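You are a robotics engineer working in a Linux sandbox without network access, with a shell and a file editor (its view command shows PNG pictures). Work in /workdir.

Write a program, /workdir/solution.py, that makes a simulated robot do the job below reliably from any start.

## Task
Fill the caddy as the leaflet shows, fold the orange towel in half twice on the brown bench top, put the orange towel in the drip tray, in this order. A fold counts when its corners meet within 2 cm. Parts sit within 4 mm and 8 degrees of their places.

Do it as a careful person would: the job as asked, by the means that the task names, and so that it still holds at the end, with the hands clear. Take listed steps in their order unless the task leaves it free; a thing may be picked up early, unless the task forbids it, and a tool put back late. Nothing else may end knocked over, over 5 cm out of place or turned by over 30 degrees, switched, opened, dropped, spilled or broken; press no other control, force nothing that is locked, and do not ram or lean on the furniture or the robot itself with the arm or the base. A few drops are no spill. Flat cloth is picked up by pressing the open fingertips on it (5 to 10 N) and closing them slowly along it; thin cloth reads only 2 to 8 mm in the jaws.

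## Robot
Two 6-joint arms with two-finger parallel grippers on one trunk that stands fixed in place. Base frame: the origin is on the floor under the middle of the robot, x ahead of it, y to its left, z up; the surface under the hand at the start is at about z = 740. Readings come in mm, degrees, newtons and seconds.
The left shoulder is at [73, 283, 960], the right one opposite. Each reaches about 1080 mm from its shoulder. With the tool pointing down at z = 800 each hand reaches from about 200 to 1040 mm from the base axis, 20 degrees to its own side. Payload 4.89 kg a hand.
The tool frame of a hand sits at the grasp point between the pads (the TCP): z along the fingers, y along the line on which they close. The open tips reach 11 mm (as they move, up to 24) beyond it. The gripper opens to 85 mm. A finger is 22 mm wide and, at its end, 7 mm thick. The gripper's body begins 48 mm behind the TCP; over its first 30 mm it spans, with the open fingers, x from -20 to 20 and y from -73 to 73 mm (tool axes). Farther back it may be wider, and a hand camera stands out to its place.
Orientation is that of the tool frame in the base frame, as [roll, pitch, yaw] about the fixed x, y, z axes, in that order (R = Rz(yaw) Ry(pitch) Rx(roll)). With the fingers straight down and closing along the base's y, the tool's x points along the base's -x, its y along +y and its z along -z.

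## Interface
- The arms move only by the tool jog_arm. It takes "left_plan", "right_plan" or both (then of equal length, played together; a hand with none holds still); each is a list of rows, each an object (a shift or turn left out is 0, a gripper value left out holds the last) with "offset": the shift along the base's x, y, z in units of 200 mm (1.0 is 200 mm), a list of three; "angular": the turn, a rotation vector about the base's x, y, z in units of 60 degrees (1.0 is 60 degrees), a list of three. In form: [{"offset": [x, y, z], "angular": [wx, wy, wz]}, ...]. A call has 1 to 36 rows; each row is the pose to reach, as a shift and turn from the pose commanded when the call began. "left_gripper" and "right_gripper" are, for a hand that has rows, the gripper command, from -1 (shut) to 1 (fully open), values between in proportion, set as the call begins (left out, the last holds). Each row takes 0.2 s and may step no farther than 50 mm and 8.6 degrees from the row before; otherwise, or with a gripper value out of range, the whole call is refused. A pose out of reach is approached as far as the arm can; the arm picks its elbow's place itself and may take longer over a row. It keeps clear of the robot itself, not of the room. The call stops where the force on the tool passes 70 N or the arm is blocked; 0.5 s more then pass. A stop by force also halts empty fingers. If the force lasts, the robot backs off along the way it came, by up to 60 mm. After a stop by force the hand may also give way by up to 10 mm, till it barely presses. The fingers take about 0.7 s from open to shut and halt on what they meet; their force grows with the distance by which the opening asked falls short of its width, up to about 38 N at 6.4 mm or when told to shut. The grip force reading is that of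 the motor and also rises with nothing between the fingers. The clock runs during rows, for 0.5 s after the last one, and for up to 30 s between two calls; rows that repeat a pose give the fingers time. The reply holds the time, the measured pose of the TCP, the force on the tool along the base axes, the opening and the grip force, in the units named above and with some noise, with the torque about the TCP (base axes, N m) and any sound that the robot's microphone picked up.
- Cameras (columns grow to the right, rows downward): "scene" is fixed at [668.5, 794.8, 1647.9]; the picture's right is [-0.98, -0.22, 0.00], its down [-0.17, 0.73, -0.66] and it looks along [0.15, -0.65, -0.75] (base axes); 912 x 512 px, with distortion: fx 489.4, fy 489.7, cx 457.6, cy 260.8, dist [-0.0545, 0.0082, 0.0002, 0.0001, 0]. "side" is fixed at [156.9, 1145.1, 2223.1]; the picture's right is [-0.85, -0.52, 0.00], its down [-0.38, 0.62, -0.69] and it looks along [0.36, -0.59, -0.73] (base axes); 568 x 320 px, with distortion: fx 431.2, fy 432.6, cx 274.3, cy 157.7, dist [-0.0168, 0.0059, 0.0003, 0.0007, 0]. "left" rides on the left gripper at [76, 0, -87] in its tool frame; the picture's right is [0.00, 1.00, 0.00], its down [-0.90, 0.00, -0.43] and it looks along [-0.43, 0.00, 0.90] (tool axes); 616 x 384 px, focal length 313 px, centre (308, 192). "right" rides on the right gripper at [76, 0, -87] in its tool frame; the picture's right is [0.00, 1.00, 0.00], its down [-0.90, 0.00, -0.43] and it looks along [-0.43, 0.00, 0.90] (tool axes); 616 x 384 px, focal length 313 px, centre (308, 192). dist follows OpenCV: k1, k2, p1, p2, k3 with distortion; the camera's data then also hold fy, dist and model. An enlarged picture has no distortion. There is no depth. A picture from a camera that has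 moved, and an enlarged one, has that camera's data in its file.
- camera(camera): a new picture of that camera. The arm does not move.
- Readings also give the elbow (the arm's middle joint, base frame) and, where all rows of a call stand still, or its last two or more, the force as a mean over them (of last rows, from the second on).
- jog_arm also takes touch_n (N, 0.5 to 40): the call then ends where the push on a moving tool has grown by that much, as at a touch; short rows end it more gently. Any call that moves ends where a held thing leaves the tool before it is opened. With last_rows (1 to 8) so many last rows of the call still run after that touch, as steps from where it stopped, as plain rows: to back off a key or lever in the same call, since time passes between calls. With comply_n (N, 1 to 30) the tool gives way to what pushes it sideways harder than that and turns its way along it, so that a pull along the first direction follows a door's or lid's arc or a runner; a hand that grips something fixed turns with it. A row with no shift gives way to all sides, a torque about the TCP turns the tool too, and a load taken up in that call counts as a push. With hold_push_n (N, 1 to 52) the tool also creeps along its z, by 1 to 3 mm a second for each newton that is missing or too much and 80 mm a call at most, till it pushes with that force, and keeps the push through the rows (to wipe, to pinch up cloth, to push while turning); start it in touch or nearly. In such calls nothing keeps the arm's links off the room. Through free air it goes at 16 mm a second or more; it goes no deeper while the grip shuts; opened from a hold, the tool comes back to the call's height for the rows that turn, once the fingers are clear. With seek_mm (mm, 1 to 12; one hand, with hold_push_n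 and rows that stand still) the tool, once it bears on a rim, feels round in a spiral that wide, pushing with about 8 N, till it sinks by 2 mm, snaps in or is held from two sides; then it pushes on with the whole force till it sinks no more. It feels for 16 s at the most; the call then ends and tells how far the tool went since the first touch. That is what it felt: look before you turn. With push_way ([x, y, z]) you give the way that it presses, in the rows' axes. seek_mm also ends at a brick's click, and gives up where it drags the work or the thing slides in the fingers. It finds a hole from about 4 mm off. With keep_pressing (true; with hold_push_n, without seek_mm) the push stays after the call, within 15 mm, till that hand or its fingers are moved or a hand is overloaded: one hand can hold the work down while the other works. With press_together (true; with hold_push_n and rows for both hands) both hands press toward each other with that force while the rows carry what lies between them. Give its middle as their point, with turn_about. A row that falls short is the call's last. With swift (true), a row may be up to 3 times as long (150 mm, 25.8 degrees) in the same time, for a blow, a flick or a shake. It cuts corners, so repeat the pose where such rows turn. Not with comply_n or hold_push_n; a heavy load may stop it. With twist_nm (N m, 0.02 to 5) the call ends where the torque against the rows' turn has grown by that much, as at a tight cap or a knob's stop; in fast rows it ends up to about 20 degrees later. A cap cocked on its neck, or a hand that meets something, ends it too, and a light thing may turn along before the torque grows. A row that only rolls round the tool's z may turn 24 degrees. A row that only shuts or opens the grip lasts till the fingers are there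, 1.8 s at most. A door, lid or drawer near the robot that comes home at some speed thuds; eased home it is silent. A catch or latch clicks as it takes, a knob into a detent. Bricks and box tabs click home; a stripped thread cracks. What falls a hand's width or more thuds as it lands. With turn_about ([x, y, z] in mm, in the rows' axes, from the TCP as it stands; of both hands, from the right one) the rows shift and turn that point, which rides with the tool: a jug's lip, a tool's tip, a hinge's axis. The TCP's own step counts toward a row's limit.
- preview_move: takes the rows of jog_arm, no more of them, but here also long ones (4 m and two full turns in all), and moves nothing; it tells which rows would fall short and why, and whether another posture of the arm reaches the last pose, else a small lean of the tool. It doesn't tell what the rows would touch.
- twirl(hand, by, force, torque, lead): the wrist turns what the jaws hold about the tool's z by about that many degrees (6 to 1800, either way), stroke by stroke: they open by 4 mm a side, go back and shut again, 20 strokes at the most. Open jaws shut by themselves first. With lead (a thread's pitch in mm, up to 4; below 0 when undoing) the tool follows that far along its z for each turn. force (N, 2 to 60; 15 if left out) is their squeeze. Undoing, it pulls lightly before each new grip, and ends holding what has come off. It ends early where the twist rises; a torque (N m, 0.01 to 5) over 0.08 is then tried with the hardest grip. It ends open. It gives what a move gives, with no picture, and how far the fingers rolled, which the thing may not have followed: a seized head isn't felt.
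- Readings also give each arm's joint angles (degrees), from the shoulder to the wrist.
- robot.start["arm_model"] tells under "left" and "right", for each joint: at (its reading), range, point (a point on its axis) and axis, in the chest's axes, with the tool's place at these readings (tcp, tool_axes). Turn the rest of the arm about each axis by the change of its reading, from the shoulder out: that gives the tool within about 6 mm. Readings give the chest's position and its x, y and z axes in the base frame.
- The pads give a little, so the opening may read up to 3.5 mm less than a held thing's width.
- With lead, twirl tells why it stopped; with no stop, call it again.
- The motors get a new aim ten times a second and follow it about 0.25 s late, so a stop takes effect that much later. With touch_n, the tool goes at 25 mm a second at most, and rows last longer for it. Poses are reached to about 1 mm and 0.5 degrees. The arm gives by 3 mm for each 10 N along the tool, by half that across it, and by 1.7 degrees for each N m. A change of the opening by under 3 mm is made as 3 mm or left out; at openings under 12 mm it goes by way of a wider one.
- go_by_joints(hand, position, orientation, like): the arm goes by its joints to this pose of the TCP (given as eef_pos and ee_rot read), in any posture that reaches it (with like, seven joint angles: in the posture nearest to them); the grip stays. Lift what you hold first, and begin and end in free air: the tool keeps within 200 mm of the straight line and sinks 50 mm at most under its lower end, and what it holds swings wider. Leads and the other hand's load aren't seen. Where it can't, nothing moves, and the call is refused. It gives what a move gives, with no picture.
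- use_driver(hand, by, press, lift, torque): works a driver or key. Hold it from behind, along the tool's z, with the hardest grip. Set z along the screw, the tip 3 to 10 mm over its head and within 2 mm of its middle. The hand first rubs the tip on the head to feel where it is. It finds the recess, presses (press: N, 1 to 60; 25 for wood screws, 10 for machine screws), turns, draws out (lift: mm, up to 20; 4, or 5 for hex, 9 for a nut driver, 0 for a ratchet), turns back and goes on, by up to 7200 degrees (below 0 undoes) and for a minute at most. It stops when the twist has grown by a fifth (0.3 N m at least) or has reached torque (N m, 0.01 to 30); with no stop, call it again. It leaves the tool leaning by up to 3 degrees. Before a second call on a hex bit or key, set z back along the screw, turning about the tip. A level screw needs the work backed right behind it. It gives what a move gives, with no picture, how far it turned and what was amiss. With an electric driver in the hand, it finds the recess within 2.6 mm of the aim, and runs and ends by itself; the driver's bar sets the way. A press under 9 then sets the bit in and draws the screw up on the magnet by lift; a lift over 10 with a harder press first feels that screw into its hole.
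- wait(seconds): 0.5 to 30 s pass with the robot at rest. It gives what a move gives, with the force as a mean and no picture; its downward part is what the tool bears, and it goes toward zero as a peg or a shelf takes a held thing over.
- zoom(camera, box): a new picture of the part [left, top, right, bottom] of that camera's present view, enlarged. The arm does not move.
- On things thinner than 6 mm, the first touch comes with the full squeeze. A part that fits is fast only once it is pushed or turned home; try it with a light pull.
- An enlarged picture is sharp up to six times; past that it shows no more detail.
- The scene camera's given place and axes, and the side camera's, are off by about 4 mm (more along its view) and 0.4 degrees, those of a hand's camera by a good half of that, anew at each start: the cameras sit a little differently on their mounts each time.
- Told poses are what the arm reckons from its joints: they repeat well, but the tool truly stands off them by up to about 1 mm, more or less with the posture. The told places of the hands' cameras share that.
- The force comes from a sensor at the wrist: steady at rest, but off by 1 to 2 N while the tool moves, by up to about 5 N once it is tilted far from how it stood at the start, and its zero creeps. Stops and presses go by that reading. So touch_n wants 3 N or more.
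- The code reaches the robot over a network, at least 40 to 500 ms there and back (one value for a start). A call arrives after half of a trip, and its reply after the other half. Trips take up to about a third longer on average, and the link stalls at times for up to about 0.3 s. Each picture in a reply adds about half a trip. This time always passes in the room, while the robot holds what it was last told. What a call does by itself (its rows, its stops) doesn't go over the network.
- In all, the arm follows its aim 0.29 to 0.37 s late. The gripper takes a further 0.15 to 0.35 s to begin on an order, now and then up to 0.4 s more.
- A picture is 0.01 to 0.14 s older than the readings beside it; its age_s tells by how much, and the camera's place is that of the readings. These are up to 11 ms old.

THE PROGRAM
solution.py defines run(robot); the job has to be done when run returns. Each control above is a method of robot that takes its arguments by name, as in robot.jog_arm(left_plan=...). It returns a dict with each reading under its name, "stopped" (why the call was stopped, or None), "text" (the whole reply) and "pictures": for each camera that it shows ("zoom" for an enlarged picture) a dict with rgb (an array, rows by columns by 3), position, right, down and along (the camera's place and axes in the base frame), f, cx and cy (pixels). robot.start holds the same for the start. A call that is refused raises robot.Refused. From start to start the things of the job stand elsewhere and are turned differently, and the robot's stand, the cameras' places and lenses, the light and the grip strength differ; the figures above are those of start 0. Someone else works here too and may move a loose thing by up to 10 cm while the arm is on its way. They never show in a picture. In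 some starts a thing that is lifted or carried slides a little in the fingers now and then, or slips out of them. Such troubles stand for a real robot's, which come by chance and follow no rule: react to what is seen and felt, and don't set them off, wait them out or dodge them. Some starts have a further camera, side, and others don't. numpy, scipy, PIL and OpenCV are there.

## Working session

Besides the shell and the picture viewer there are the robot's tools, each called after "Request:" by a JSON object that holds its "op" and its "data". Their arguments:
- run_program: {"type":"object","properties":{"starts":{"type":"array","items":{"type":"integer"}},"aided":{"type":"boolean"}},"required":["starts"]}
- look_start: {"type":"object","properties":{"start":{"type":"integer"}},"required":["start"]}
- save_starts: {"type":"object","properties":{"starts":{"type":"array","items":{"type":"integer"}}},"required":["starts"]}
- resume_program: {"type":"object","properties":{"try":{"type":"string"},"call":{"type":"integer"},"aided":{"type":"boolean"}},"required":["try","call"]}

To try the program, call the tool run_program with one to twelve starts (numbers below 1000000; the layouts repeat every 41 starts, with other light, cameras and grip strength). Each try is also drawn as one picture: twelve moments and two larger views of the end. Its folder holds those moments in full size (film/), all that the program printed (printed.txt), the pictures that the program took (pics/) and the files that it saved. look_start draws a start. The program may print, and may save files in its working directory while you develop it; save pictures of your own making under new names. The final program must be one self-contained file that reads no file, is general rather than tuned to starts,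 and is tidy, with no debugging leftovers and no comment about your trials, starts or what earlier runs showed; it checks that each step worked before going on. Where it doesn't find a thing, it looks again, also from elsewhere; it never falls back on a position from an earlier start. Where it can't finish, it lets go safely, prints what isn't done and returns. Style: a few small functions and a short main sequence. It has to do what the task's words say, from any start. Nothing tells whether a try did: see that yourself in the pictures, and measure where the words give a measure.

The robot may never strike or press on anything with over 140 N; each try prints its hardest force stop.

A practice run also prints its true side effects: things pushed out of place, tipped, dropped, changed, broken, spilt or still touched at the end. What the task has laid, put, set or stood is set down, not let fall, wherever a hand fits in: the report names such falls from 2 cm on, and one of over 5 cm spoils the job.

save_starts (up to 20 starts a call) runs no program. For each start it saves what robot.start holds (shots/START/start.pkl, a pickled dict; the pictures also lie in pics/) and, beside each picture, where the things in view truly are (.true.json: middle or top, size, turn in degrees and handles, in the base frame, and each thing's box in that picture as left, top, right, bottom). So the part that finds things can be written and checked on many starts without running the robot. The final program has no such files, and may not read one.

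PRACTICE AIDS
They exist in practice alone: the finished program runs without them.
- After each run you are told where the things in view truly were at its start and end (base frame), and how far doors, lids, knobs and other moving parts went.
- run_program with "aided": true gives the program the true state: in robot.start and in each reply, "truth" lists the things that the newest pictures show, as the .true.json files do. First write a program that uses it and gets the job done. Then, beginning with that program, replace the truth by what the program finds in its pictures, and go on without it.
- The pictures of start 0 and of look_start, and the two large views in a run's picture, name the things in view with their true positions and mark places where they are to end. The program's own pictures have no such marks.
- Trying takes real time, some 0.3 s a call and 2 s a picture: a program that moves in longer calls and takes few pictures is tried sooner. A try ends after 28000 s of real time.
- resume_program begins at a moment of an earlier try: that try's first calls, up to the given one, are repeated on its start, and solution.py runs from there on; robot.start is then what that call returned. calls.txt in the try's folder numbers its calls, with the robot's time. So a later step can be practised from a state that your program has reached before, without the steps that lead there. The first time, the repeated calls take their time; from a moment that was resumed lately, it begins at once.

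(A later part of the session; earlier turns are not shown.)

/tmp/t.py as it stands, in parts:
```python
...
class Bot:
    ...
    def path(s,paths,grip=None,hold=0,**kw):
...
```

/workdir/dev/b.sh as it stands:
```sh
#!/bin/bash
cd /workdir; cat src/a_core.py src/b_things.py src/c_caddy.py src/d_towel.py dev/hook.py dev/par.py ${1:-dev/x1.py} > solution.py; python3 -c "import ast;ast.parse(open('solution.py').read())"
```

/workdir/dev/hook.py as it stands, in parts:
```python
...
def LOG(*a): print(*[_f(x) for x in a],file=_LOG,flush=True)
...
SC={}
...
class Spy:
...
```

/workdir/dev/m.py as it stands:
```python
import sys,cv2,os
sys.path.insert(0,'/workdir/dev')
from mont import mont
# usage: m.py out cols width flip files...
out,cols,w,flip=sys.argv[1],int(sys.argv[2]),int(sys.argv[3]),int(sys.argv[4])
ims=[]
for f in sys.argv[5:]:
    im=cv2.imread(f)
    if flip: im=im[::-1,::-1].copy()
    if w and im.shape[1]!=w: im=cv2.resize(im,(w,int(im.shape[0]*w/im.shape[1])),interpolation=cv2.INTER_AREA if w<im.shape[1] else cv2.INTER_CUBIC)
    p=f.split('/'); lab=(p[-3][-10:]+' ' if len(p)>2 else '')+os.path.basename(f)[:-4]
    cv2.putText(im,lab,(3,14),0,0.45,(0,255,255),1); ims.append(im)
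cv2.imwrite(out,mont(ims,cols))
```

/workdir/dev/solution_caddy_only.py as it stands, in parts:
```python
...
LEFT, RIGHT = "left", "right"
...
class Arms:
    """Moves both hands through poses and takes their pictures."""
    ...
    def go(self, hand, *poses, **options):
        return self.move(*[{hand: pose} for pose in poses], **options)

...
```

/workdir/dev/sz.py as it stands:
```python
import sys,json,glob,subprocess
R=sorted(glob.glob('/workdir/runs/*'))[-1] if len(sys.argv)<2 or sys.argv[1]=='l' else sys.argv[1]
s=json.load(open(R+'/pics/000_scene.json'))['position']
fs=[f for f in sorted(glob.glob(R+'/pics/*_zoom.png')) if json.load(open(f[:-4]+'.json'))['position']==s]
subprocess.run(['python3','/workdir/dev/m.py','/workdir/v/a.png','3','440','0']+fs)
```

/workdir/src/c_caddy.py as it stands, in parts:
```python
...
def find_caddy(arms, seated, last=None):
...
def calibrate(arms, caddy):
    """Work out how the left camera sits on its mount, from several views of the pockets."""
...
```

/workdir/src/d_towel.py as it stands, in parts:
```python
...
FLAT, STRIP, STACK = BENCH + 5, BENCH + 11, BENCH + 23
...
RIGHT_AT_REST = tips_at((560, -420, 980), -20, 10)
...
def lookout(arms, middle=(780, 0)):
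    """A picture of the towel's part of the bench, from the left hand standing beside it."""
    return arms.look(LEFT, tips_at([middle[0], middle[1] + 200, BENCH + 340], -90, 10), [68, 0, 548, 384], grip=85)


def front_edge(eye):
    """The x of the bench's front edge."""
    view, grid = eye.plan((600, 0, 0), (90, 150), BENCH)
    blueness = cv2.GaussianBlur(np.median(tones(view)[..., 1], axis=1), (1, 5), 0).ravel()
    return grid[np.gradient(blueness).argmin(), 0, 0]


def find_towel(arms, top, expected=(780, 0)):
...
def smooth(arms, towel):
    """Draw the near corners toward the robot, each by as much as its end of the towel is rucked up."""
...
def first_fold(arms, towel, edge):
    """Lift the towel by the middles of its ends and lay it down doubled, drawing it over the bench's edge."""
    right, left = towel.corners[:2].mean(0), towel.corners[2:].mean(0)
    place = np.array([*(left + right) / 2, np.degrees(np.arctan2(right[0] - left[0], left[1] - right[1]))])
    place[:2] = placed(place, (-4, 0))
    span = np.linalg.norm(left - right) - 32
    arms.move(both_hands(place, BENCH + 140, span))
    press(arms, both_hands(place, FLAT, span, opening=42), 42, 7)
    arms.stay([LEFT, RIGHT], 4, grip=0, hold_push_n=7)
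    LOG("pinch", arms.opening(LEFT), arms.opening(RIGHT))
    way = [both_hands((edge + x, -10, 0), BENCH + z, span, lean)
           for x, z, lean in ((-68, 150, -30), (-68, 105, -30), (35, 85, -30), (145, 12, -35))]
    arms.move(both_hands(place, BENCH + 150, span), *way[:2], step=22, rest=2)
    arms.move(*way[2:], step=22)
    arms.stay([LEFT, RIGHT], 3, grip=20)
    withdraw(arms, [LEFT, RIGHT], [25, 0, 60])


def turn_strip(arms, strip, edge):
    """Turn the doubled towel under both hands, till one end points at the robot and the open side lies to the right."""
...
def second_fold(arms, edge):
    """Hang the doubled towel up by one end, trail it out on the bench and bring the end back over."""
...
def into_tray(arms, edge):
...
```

View /workdir/v/a.png

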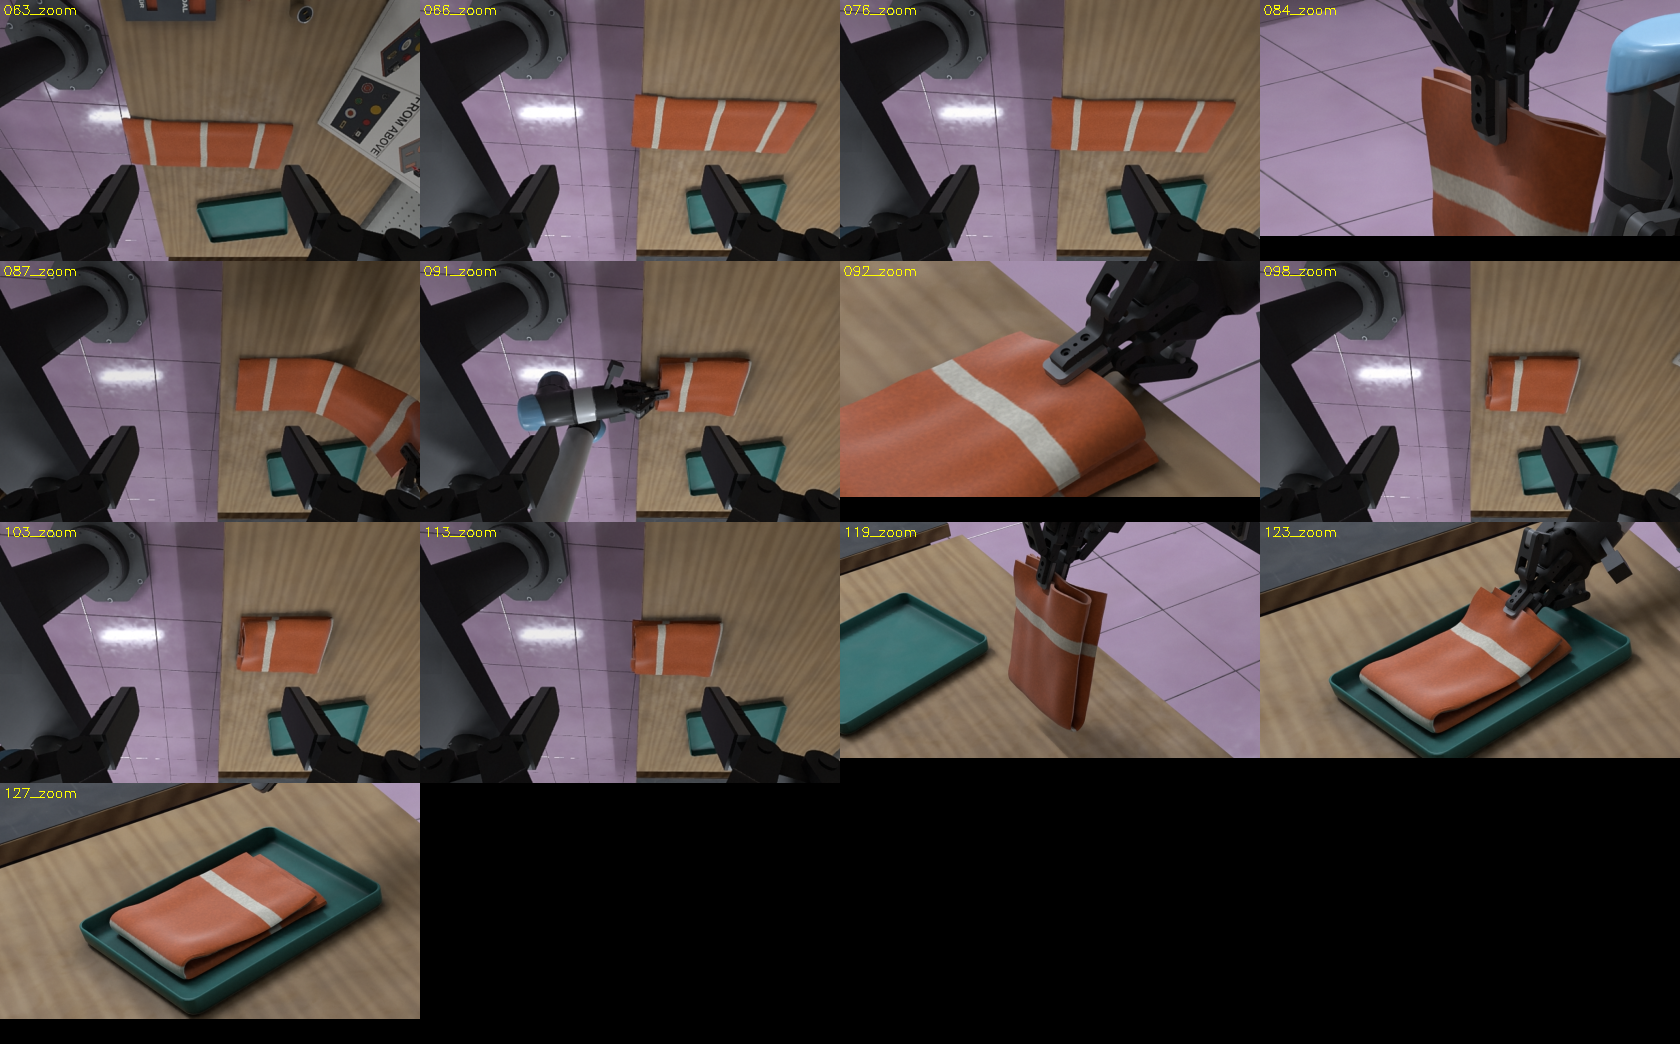

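```bash
cd /workdir; sed -i "s#^s=json.load.*#s=json.load(open(sorted(glob.glob(R+'/pics/*_scene.json'))[0]))['position']#" dev/sz.py; python3 dev/sz.py
```

```text
(no output)
```

View /workdir/v/a.png

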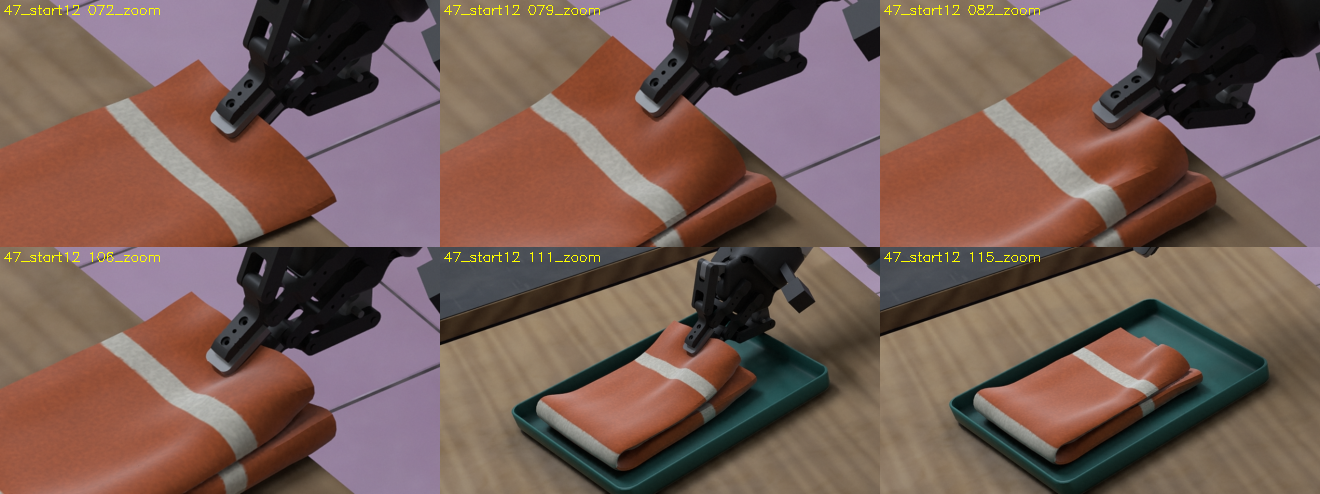

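```bash
cd /workdir; mkdir -p jobs; cat > dev/par.py <<'EOF'
class P:
    pics=0; pre=4
    over=24; x1=-2; z1=7; open1=58; lean1=72; aside=-5; short=4; dy=0
    back=((160,0,175,15),(68,0,115,40),(12,0,55,58),(0,0,27,72))
    over2=22; x2=-1; z2=13; open2=70; lean2=72; aside2=-15; release2=28
    lay=((125,235,30),(125,185,30),(65,160,32),(5,110,42),(-30,65,55),(-45,34,64))
def claim():
    import os
    for f in sorted(os.listdir('/workdir/jobs')):
        try:
            t=open('/workdir/jobs/'+f).read(); os.remove('/workdir/jobs/'+f)
        except OSError: continue
        d={}; exec(t,{},d)
        for k,v in d.items(): setattr(P,k,v)
        LOG('JOB',t.strip()); return
EOF
cat > dev/x2.py <<'EOF'
def run(robot):
    claim(); arms=Arms(Spy(robot))
    calibrate(arms,find_caddy(arms,[])); find_caddy(arms,[]); SC['on']=1
    arms.go(RIGHT,RIGHT_AT_REST)
    edge=front_edge(lookout(arms)); LOG('edge',edge)
    smooth(arms,find_towel(arms,FLAT)); arms.go(RIGHT,RIGHT_AT_REST)
    first_fold(arms,find_towel(arms,FLAT),edge); arms.go(RIGHT,RIGHT_AT_REST)
    LOG('@fold1'); turn_strip(arms,find_towel(arms,STRIP),edge); arms.go(RIGHT,RIGHT_AT_REST)
    LOG('@turned'); second_fold(arms,edge)
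    LOG('@fold2'); into_tray(arms,edge)
EOF
cat > dev/q.sh <<'EOF'
#!/bin/bash
rm -f /workdir/jobs/*; i=10; for j in "$@"; do echo "$j" > /workdir/jobs/$i; i=$((i+1)); done
EOF
cat > dev/ts.py <<'EOF'
import sys,glob,re,numpy as np,os
os.chdir('/workdir')
Ns=sys.argv[1:] or [sorted(os.listdir('runs'))[-1][:3]]
def C(l): return np.array([float(x) for x in re.findall(r'-?\d+',l[l.index('[['):l.index(']]')])]).reshape(4,3)
def f(v): return '%d,%d'%tuple(np.round(v[:2]))
def rot(v,a): a=np.radians(a); return np.array([v[0]*np.cos(a)+v[1]*np.sin(a),-v[0]*np.sin(a)+v[1]*np.cos(a)])
def sp(c): return max(np.linalg.norm((a-b)[:2]) for a in c for b in c)
def rel(c,a=0): return ' '.join(f(rot(x-c[0],a)) for x in c[1:])+' (%.0f)'%sp(c)
for N in Ns:
  for d in sorted(glob.glob(f'runs/{N}_*'),key=lambda d:os.path.getmtime(d+'/log.txt')):
    L=open(d+'/log.txt').read().split('\n'); out=[]; job=''; a=0
    def nxt(i):
        for l in L[i:]:
            if 'TRUE' in l: return C(l)
    for i,l in enumerate(L):
        try:
            if l.startswith('JOB'): job=l[4:]
            elif l.startswith('@fold1'): c=nxt(i); out.append('F1 '+f(c[0]-c[1])+' '+f(c[3]-c[2]))
            elif l.startswith('pinch'): out.append('p'+l[6:])
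            elif l.startswith('take'): out.append('t'+l.split()[1])
            elif l.startswith('end'): out.append('e'+l[5:-1].replace(' ',','))
            elif l.startswith('lower'): c=C([x for x in L[:i] if 'TRUE' in x][-1]); out.append('low '+f(c[1]-c[0]))
            elif l.startswith('@fold2'): out.append('| F2 '+rel(nxt(i)))
            elif l.startswith('tray '): a=float(l.split(']')[0].split()[-1])
            elif l.startswith('laid') or l.startswith('open'):
                v=float(l.split()[-1][:-1])
                if abs(v)>5: out.append(l[:4]+'F%.0f'%v)
            elif 'TRUE tray' in l: out.append('| TR '+rel(C(l),a)+' top'+l.split('top')[1].split()[0])
            elif l.startswith('traymoved'):
                v=np.array(l.split('[')[1][:-1].split(),float)
                if np.abs(v).max()>6: out.append(l)
            elif l.startswith('    #') or l.startswith('!'): out.append('{'+l.strip()[:90]+'}')
        except Exception as e: out.append('?')
    print(d[5:],job,'\n  ',*out)
EOF
chmod +x dev/q.sh; sed -i 's/placed(place, (-4, 0))/placed(place, (-P.pre, 0))/' src/d_towel.py; dev/b.sh dev/x2.py
dev/q.sh "lean1=72" "lean1=82;x1=-4;z1=6" "lean1=72;pre=1" "lean1=76;pre=7;lean2=82;x2=-4"
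```

```text
(no output)
```

Request:
{"op": "run_program", "data": {"starts": [1,2,5,13], "aided": true}}

```text
start 1: the program ran to its end; ended at 238 s after 94 calls; force stops 0; side effects: none; picture: runs/048_start1/film.png
truly, at the start (base frame, mm): mains filter middle [962.0, 286.0, 767.0], turned -71.0 degrees; grease tub middle [833.0, 486.0, 759.0], turned -71.0 degrees; blanking cap middle [845.0, 256.0, 750.0], turned -83.0 degrees; door catch middle [908.0, 266.0, 754.0], turned -79.0 degrees; sealed bearing middle [844.0, 347.0, 747.0], turned -106.0 degrees; thermostat middle [976.0, 494.0, 755.0], turned -86.0 degrees; tape reel middle [942.0, 373.0, 748.0], turned -64.0 degrees; motor brush middle [856.0, 420.0, 754.0], turned -67.0 degrees; orange towel middle [805.0, -15.0, 744.0], its own corners [[671.0, -225.0, 743.0], [944.0, -225.0, 743.0], [953.0, 192.0, 743.0], [657.0, 194.0, 744.0]], 99% lying open; brown bench top top [960.0, 0.0, 740.0], turned -90.0 degrees; drip top [833.0, -435.0, 744.0], turned -81.0 degrees; spares caddy middle [710.0, 370.0, 748.0], turned -90.0 degrees
truly, at the end (base frame, mm): mains filter middle [962.0, 286.0, 767.0], turned -71.0 degrees; grease tub middle [833.0, 486.0, 759.0], turned -71.0 degrees; blanking cap middle [845.0, 256.0, 750.0], turned -83.0 degrees; door catch middle [908.0, 266.0, 754.0], turned -79.0 degrees; sealed bearing middle [844.0, 347.0, 747.0], turned -106.0 degrees; thermostat middle [976.0, 494.0, 755.0], turned -86.0 degrees; tape reel middle [942.0, 373.0, 748.0], turned -64.0 degrees; motor brush middle [856.0, 420.0, 754.0], turned -67.0 degrees; orange towel middle [846.0, -455.0, 755.0], its own corners [[754.0, -535.0, 747.0], [744.0, -530.0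, 752.0], [745.0, -527.0, 760.0], [757.0, -520.0, 766.0]], 27% lying open; brown bench top top [960.0, 0.0, 740.0], turned -90.0 degrees; drip top [812.0, -443.0, 744.0], turned -81.0 degrees; drip tray middle [812.0, -443.0, 752.0], turned -81.0 degrees; spares caddy middle [710.0, 370.0, 748.0], turned -90.0 degrees

start 2: the program ran to its end; ended at 198 s after 86 calls; force stops 0; side effects: none; picture: runs/048_start2/film.png
truly, at the start (base frame, mm): mains filter middle [871.0, 218.0, 767.0], turned -57.0 degrees; grease tub middle [856.0, 482.0, 759.0], turned -77.0 degrees; blanking cap middle [942.0, 262.0, 750.0], turned -57.0 degrees; door catch middle [1003.0, 261.0, 754.0], turned -66.0 degrees; sealed bearing middle [852.0, 337.0, 747.0], turned -75.0 degrees; thermostat middle [1011.0, 439.0, 755.0], turned -83.0 degrees; tape reel middle [931.0, 340.0, 748.0], turned -81.0 degrees; motor brush middle [896.0, 409.0, 754.0], turned -99.0 degrees; orange towel middle [805.0, -15.0, 744.0], its own corners [[671.0, -225.0, 743.0], [944.0, -225.0, 743.0], [953.0, 192.0, 743.0], [657.0, 194.0, 744.0]], 99% lying open; brown bench top top [960.0, 0.0, 740.0], turned -90.0 degrees; drip top [850.0, -425.0, 744.0], turned -69.0 degrees; spares caddy middle [710.0, 370.0, 748.0], turned -90.0 degrees; drip tray middle [850.0, -425.0, 752.0], turned -69.0 degrees
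truly, at the end (base frame, mm): mains filter middle [871.0, 218.0, 767.0], turned -57.0 degrees; grease tub middle [856.0, 482.0, 759.0], turned -77.0 degrees; blanking cap middle [942.0, 262.0, 750.0], turned -57.0 degrees; door catch middle [1003.0, 261.0, 754.0], turned -66.0 degrees; sealed bearing middle [852.0, 337.0, 747.0], turned -75.0 degrees; thermostat middle [1011.0, 439.0, 755.0], turned -83.0 degrees; tape reel middle [931.0, 340.0, 748.0], turned -81.0 degrees; motor brush middle [896.0, 409.0, 754.0], turned -99.0 degrees; orange towel middle [864.0, -429.0, 756.0], its own corners [[800.0, -528.0, 747.0], [778.0, -528.0, 750.0], [794.0, -534.0, 759.0], [790.0, -503.0, 766.0]], 28% lying open; brown bench top top [960.0, 0.0, 740.0], turned -90.0 degrees; drip top [835.0, -434.0, 744.0], turned -69.0 degrees; drip tray middle [835.0, -434.0, 752.0], turned -69.0 degrees; spares caddy middle [710.0, 370.0, 748.0], turned -90.0 degrees

start 5: the program ran to its end; ended at 188 s after 86 calls; force stops 0; side effects: none; picture: runs/048_start5/film.png
truly, at the start (base frame, mm): mains filter middle [983.0, 272.0, 767.0], turned -94.0 degrees; grease tub middle [861.0, 507.0, 759.0], turned -48.0 degrees; blanking cap middle [860.0, 266.0, 750.0], turned -93.0 degrees; door catch middle [922.0, 270.0, 754.0], turned -82.0 degrees; sealed bearing middle [847.0, 341.0, 747.0], turned -90.0 degrees; thermostat middle [1039.0, 511.0, 755.0], turned -98.0 degrees; tape reel middle [966.0, 465.0, 748.0], turned -58.0 degrees; motor brush middle [848.0, 437.0, 754.0], turned -63.0 degrees; orange towel middle [805.0, -15.0, 744.0], its own corners [[671.0, -225.0, 743.0], [944.0, -225.0, 743.0], [953.0, 192.0, 743.0], [657.0, 194.0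, 744.0]], 99% lying open; brown bench top top [960.0, 0.0, 740.0], turned -90.0 degrees; drip top [795.0, -433.0, 744.0], turned -85.0 degrees; spares caddy middle [710.0, 370.0, 748.0], turned -90.0 degrees
truly, at the end (base frame, mm): mains filter middle [983.0, 272.0, 767.0], turned -94.0 degrees; grease tub middle [861.0, 507.0, 759.0], turned -48.0 degrees; blanking cap middle [860.0, 266.0, 750.0], turned -93.0 degrees; door catch middle [922.0, 270.0, 754.0], turned -82.0 degrees; sealed bearing middle [847.0, 341.0, 747.0], turned -90.0 degrees; thermostat middle [1039.0, 511.0, 755.0], turned -98.0 degrees; tape reel middle [966.0, 465.0, 748.0], turned -58.0 degrees; motor brush middle [848.0, 437.0, 754.0], turned -63.0 degrees; orange towel middle [813.0, -436.0, 755.0], its own corners [[715.0, -509.0, 747.0], [713.0, -514.0, 753.0], [714.0, -507.0, 759.0], [730.0, -512.0, 766.0]], 26% lying open; brown bench top top [960.0, 0.0, 740.0], turned -90.0 degrees; drip top [786.0, -436.0, 744.0], turned -85.0 degrees; drip tray middle [786.0, -436.0, 752.0], turned -85.0 degrees; spares caddy middle [710.0, 370.0, 748.0], turned -90.0 degrees

start 13: the program ran to its end; ended at 181 s after 86 calls; force stops 0; side effects: none; picture: runs/048_start13/film.png
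truly, at the start (base frame, mm): mains filter middle [913.0, 262.0, 767.0], turned -87.0 degrees; grease tub middle [871.0, 525.0, 759.0], turned -106.0 degrees; blanking cap middle [848.0, 233.0, 750.0], turned -74.0 degrees; door catch middle [902.0, 346.0, 754.0], turned -75.0 degrees; sealed bearing middle [841.0, 348.0, 747.0], turned -82.0 degrees; thermostat middle [955.0, 501.0, 755.0], turned -69.0 degrees; tape reel middle [971.0, 369.0, 748.0], turned -74.0 degrees; motor brush middle [867.0, 439.0, 754.0], turned -102.0 degrees; orange towel middle [805.0, -15.0, 744.0], its own corners [[671.0, -225.0, 743.0], [944.0, -225.0, 743.0], [953.0, 192.0, 743.0], [657.0, 194.0, 744.0]], 99% lying open; brown bench top top [960.0, 0.0, 740.0], turned -90.0 degrees; drip top [783.0, -401.0, 744.0], turned -78.0 degrees; spares caddy middle [710.0, 370.0, 748.0], turned -90.0 degrees
truly, at the end (base frame, mm): mains filter middle [913.0, 262.0, 767.0], turned -87.0 degrees; grease tub middle [871.0, 525.0, 759.0], turned -106.0 degrees; blanking cap middle [848.0, 233.0, 750.0], turned -74.0 degrees; door catch middle [902.0, 346.0, 754.0], turned -75.0 degrees; sealed bearing middle [841.0, 348.0, 747.0], turned -82.0 degrees; thermostat middle [955.0, 501.0, 755.0], turned -69.0 degrees; tape reel middle [971.0, 369.0, 748.0], turned -74.0 degrees; motor brush middle [867.0, 439.0, 754.0], turned -102.0 degrees; orange towel middle [797.0, -410.0, 757.0], its own corners [[718.0, -504.0, 748.0], [696.0, -483.0, 752.0], [713.0, -500.0, 758.0], [714.0, -485.0, 765.0]], 27% lying open; brown bench top top [960.0, 0.0, 740.0], turned -90.0 degrees; drip top [768.0, -406.0, 744.0], turned -78.0 degrees; drip tray middle [768.0, -406.0, 752.0], turned -78.0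 degrees; spares caddy middle [710.0, 370.0, 748.0], turned -90.0 degrees
```

```bash
cd /workdir; python3 dev/ts.py
```

```text
048_start13 lean1=82;x1=-4;z1=6 
   p4.3 5.9 F1 1,6 21,4 e565,-50,-1.5 t4.9 low -13,22 | F2 -13,22 -7,8 -12,25 (28) e606,-52,0.00 e568,-58,0.64 t9.2 laidF19 openF14 | TR -17,25 -4,5 0,19 (30) top784 traymoved [-13.9 -5.6 0.31]
048_start2 lean1=76;pre=7;lean2=82;x2=-4 
   p2.4 4.1 F1 18,1 33,0 e563,-49,-3.1 t5.3 low -13,6 | F2 -14,6 -6,-2 -13,28 (31) e605,-52,-1.3 e567,-59,0.00 t8.9 laidF17 openF15 | TR -21,8 -8,-3 0,27 (31) top779 traymoved [-13.9 -9.6 -0.00]
048_start5 lean1=72;pre=1 
   p3.9 5.3 F1 0,-2 -4,-2 e565,-53,-1.6 t5.3 low 1,-3 | F2 1,-3 -5,7 7,0 (14) e619,-48,-1.4 e568,-60,0.00 t8.7 | TR -2,-5 -1,2 15,-4 (17) top774 traymoved [-5.4 -6.1 0.53]
048_start1 lean1=72 
   p4.4 4.4 F1 -1,5 20,4 e567,-51,-1.4 t5.6 low -7,8 | F2 -7,8 -13,14 -14,26 (30) e620,-50,-1.3 e571,-59,-0.73 e567,-58,-0.88 t10.0 | TR -9,6 -8,9 5,14 (16) top772 traymoved [-25 -7.3 0.07]
```

```bash
cd /workdir; cat src/a_core.py
```

```text
"""Fill the spares caddy, fold the orange towel twice and lay it in the drip tray.

Lengths are in mm and angles in degrees, in the base frame. A pose is (TCP position, rotation);
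the place of a thing is (x, y, yaw).
"""
from collections import namedtuple
from itertools import product

import cv2
import numpy as np
from scipy.ndimage import maximum_filter1d
from scipy.optimize import least_squares
from scipy.spatial.transform import Rotation

BENCH = 740.0
LEFT, RIGHT = "left", "right"
UP = np.array([0.0, 0.0, 1.0])
WOOD = (140, 110, 75)


class Trouble(Exception):
    """A step did not work."""


# ---------------------------------------------------------------- geometry

def about(axis, angle):
    return Rotation.from_euler(axis, angle, degrees=True)


def wrap(angle, period=360):
    return (angle + period / 2) % period - period / 2


def placed(place, points):
    """Points given in a thing's own axes, in the base frame."""
    cos, sin = np.cos(np.radians(place[2])), np.sin(np.radians(place[2]))
    return np.asarray(points, float) @ [[cos, sin], [-sin, cos]] + place[:2]


def local(place, points):
    """Points given in the base frame, in a thing's own axes."""
    return placed((0, 0, -place[2]), np.asarray(points, float) - place[:2])


def tip_reach(opening):
    """How far the fingertips stand beyond the TCP."""
    return np.interp(opening, [0, 12, 25, 40, 55, 70, 85], [23.9, 24.6, 24.2, 22.5, 20, 16.2, 11.1])


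def tips_at(point, heading=0, lean=0, roll=0, opening=0):
    """The pose with the fingertips at a point, leaning from straight down toward a heading.

    With roll 0 the fingers close across the heading and the camera is behind them."""
    rotation = about("z", heading) * about("y", -lean) * about("z", roll) * about("y", 180)
    return np.asarray(point, float) - rotation.apply(UP) * tip_reach(opening), rotation


def shifted(pose, shift):
    return pose[0] + shift, pose[1]


def between(start, end, share):
    """A pose part of the way along, with the fingertips on a straight line."""
    tips = [position + rotation.apply(UP) * tip_reach(0) for position, rotation in (start, end)]
    rotation = Rotation.from_rotvec((end[1] * start[1].inv()).as_rotvec() * share) * start[1]
    return tips[0] + (tips[1] - tips[0]) * share - rotation.apply(UP) * tip_reach(0), rotation


def in_reach(hand, pose):
    """Whether the arm gets to a pose with its elbow still a little bent."""
    fingers = pose[1].apply(UP)
    wrist = pose[0] - 242 * fingers - [60, 420 if hand == LEFT else -420, 960]
    out = wrist * [1, 1, 0] / np.hypot(*wrist[:2])
    link = np.cross(fingers, np.cross(UP, out))
    in_plane = out * np.sqrt(max(wrist[:2] @ wrist[:2] - 134 ** 2, 0)) + UP * wrist[2]
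    return np.linalg.norm(in_plane - 100 * link / np.linalg.norm(link)) < 808


# ---------------------------------------------------------------- robot

def tones(rgb):
    """Two hues and a brightness; shade changes only the last."""
    log = np.log(np.asarray(rgb, "f4") + 24)
    return np.stack([log[..., 0] - log[..., 1], log[..., 2] - log[..., 1], log.mean(-1) / 2], -1)


def white_balance(rgb):
    """The gains that give the bench its known colour, or None if little of it shows."""
    pixels = cv2.blur(rgb, (5, 5))[::4, ::4].reshape(-1, 3)
    hues, usual = tones(pixels)[:, :2], tones(WOOD)[:2]
    for tolerance in 0.19, 0.1, 0.07:
        wood = np.linalg.norm(hues - usual, axis=1) < tolerance
        if wood.mean() < 0.2:
            return None
        usual = np.median(hues[wood], axis=0)
    return WOOD / np.median(pixels[wood], axis=0)


class Eye:
    """A picture and its camera; the correction shifts and turns the camera in its own axes."""

    def __init__(self, picture, correction=np.zeros(6)):
        axes = np.array([picture["right"], picture["down"], picture["along"]])
        self.rgb = picture["rgb"]
        self.origin = picture["position"] + correction[:3] @ axes
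        self.axes = Rotation.from_rotvec(correction[3:], degrees=True).as_matrix() @ axes
        self.focal, self.centre = picture["f"], np.array([picture["cx"], picture["cy"]])

    def pixel(self, xy, z):
        xy = np.asarray(xy, float)
        ray = (xy - self.origin[:2]) @ self.axes[:, :2].T + (z - self.origin[2]) * self.axes[:, 2]
        return self.centre + self.focal * ray[..., :2] / np.maximum(ray[..., 2:], 1)

    def point(self, pixel, z):
        ray = (np.asarray(pixel) - self.centre) / self.focal @ self.axes[:2] + self.axes[2]
        return self.origin[:2] + ray[..., :2] * (z - self.origin[2]) / ray[..., 2:]

    def plan(self, place, half, z, cell=1.0):
        """The level z around a place as seen from straight above, and the xy of each cell."""
        steps = [np.arange(-h, h + cell / 2, cell) for h in half]
        grid = placed(place, np.stack(np.meshgrid(*steps, indexing="ij"), -1))
        return cv2.remap(self.rgb, self.pixel(grid, z).astype("f4"), None, cv2.INTER_LINEAR), grid


class Arms:
    """Moves both hands through poses and takes their pictures."""

    def __init__(self, robot):
        self.robot, self.reading = robot, robot.start
        self.correction = {LEFT: np.zeros(6), RIGHT: np.zeros(6)}
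        self.gains = {LEFT: np.ones(3), RIGHT: np.ones(3)}

    def pose(self, hand):
        return np.array(self.reading[hand + "_eef_pos"]), about("xyz", self.reading[hand + "_ee_rot"])

    def opening(self, hand):
        return self.reading[hand + "_gripper_width"]

    def play(self, rows, grip=None, **options):
        """Run rows of {hand: pose} in one call; True if it ran to its end."""
        for hand in rows[0]:
            position, rotation = self.pose(hand)
            options[hand + "_plan"] = [
                {"offset": list((row[hand][0] - position) / 200),
                 "angular": list((row[hand][1] * rotation.inv()).as_rotvec(degrees=True) / 60)} for row in rows]
            if grip is not None:
                options[hand + "_gripper"] = float(np.clip(grip / 42.5 - 1, -1, 1))
        self.reading = self.robot.jog_arm(**options)
        DEBUG(self)
        return not self.reading["stopped"] and "out of reach" not in self.reading["text"]

    def move(self, *stations, step=42, rest=0, **options):
        """Go through stations of {hand: pose}; True if nothing stopped the hands."""
        rows = [{hand: self.pose(hand) for hand in stations[0]}]
        for station in stations:
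            start, count = rows[-1], 1
            for hand, (position, rotation) in station.items():
                angle = np.degrees((rotation * start[hand][1].inv()).magnitude())
                count = max(count, np.linalg.norm(position - start[hand][0]) / step, angle / 7.5)
            shares = np.linspace(0, 1, int(np.ceil(count)) + 1)[1:]
            rows += [{hand: between(start[hand], station[hand], share) for hand in station} for share in shares]
        rows = rows[1:] + rows[-1:] * rest
        return all(self.play(rows[i:i + 36], **options) for i in range(0, len(rows), 36))

    def go(self, hand, *poses, **options):
        return self.move(*[{hand: pose} for pose in poses], **options)

    def stay(self, hands, rows=1, **options):
        return self.play([{hand: self.pose(hand) for hand in hands}] * rows, **options)

    def picture(self, hand, box=None):
        reply = self.robot.zoom(camera=hand, box=box) if box else self.robot.camera(camera=hand)
        picture = reply["pictures"]["zoom" if box else hand]
        gains = white_balance(np.ascontiguousarray(picture["rgb"]))
        if gains is not None:
            self.gains[hand] = gains
        return {**picture, "rgb": np.ascontiguousarray(picture["rgb"] * self.gains[hand], "f4")}

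    def look(self, hand, pose, box=None, grip=None):
        self.go(hand, pose, rest=1, grip=grip)
        return Eye(self.picture(hand, box), self.correction[hand])
```

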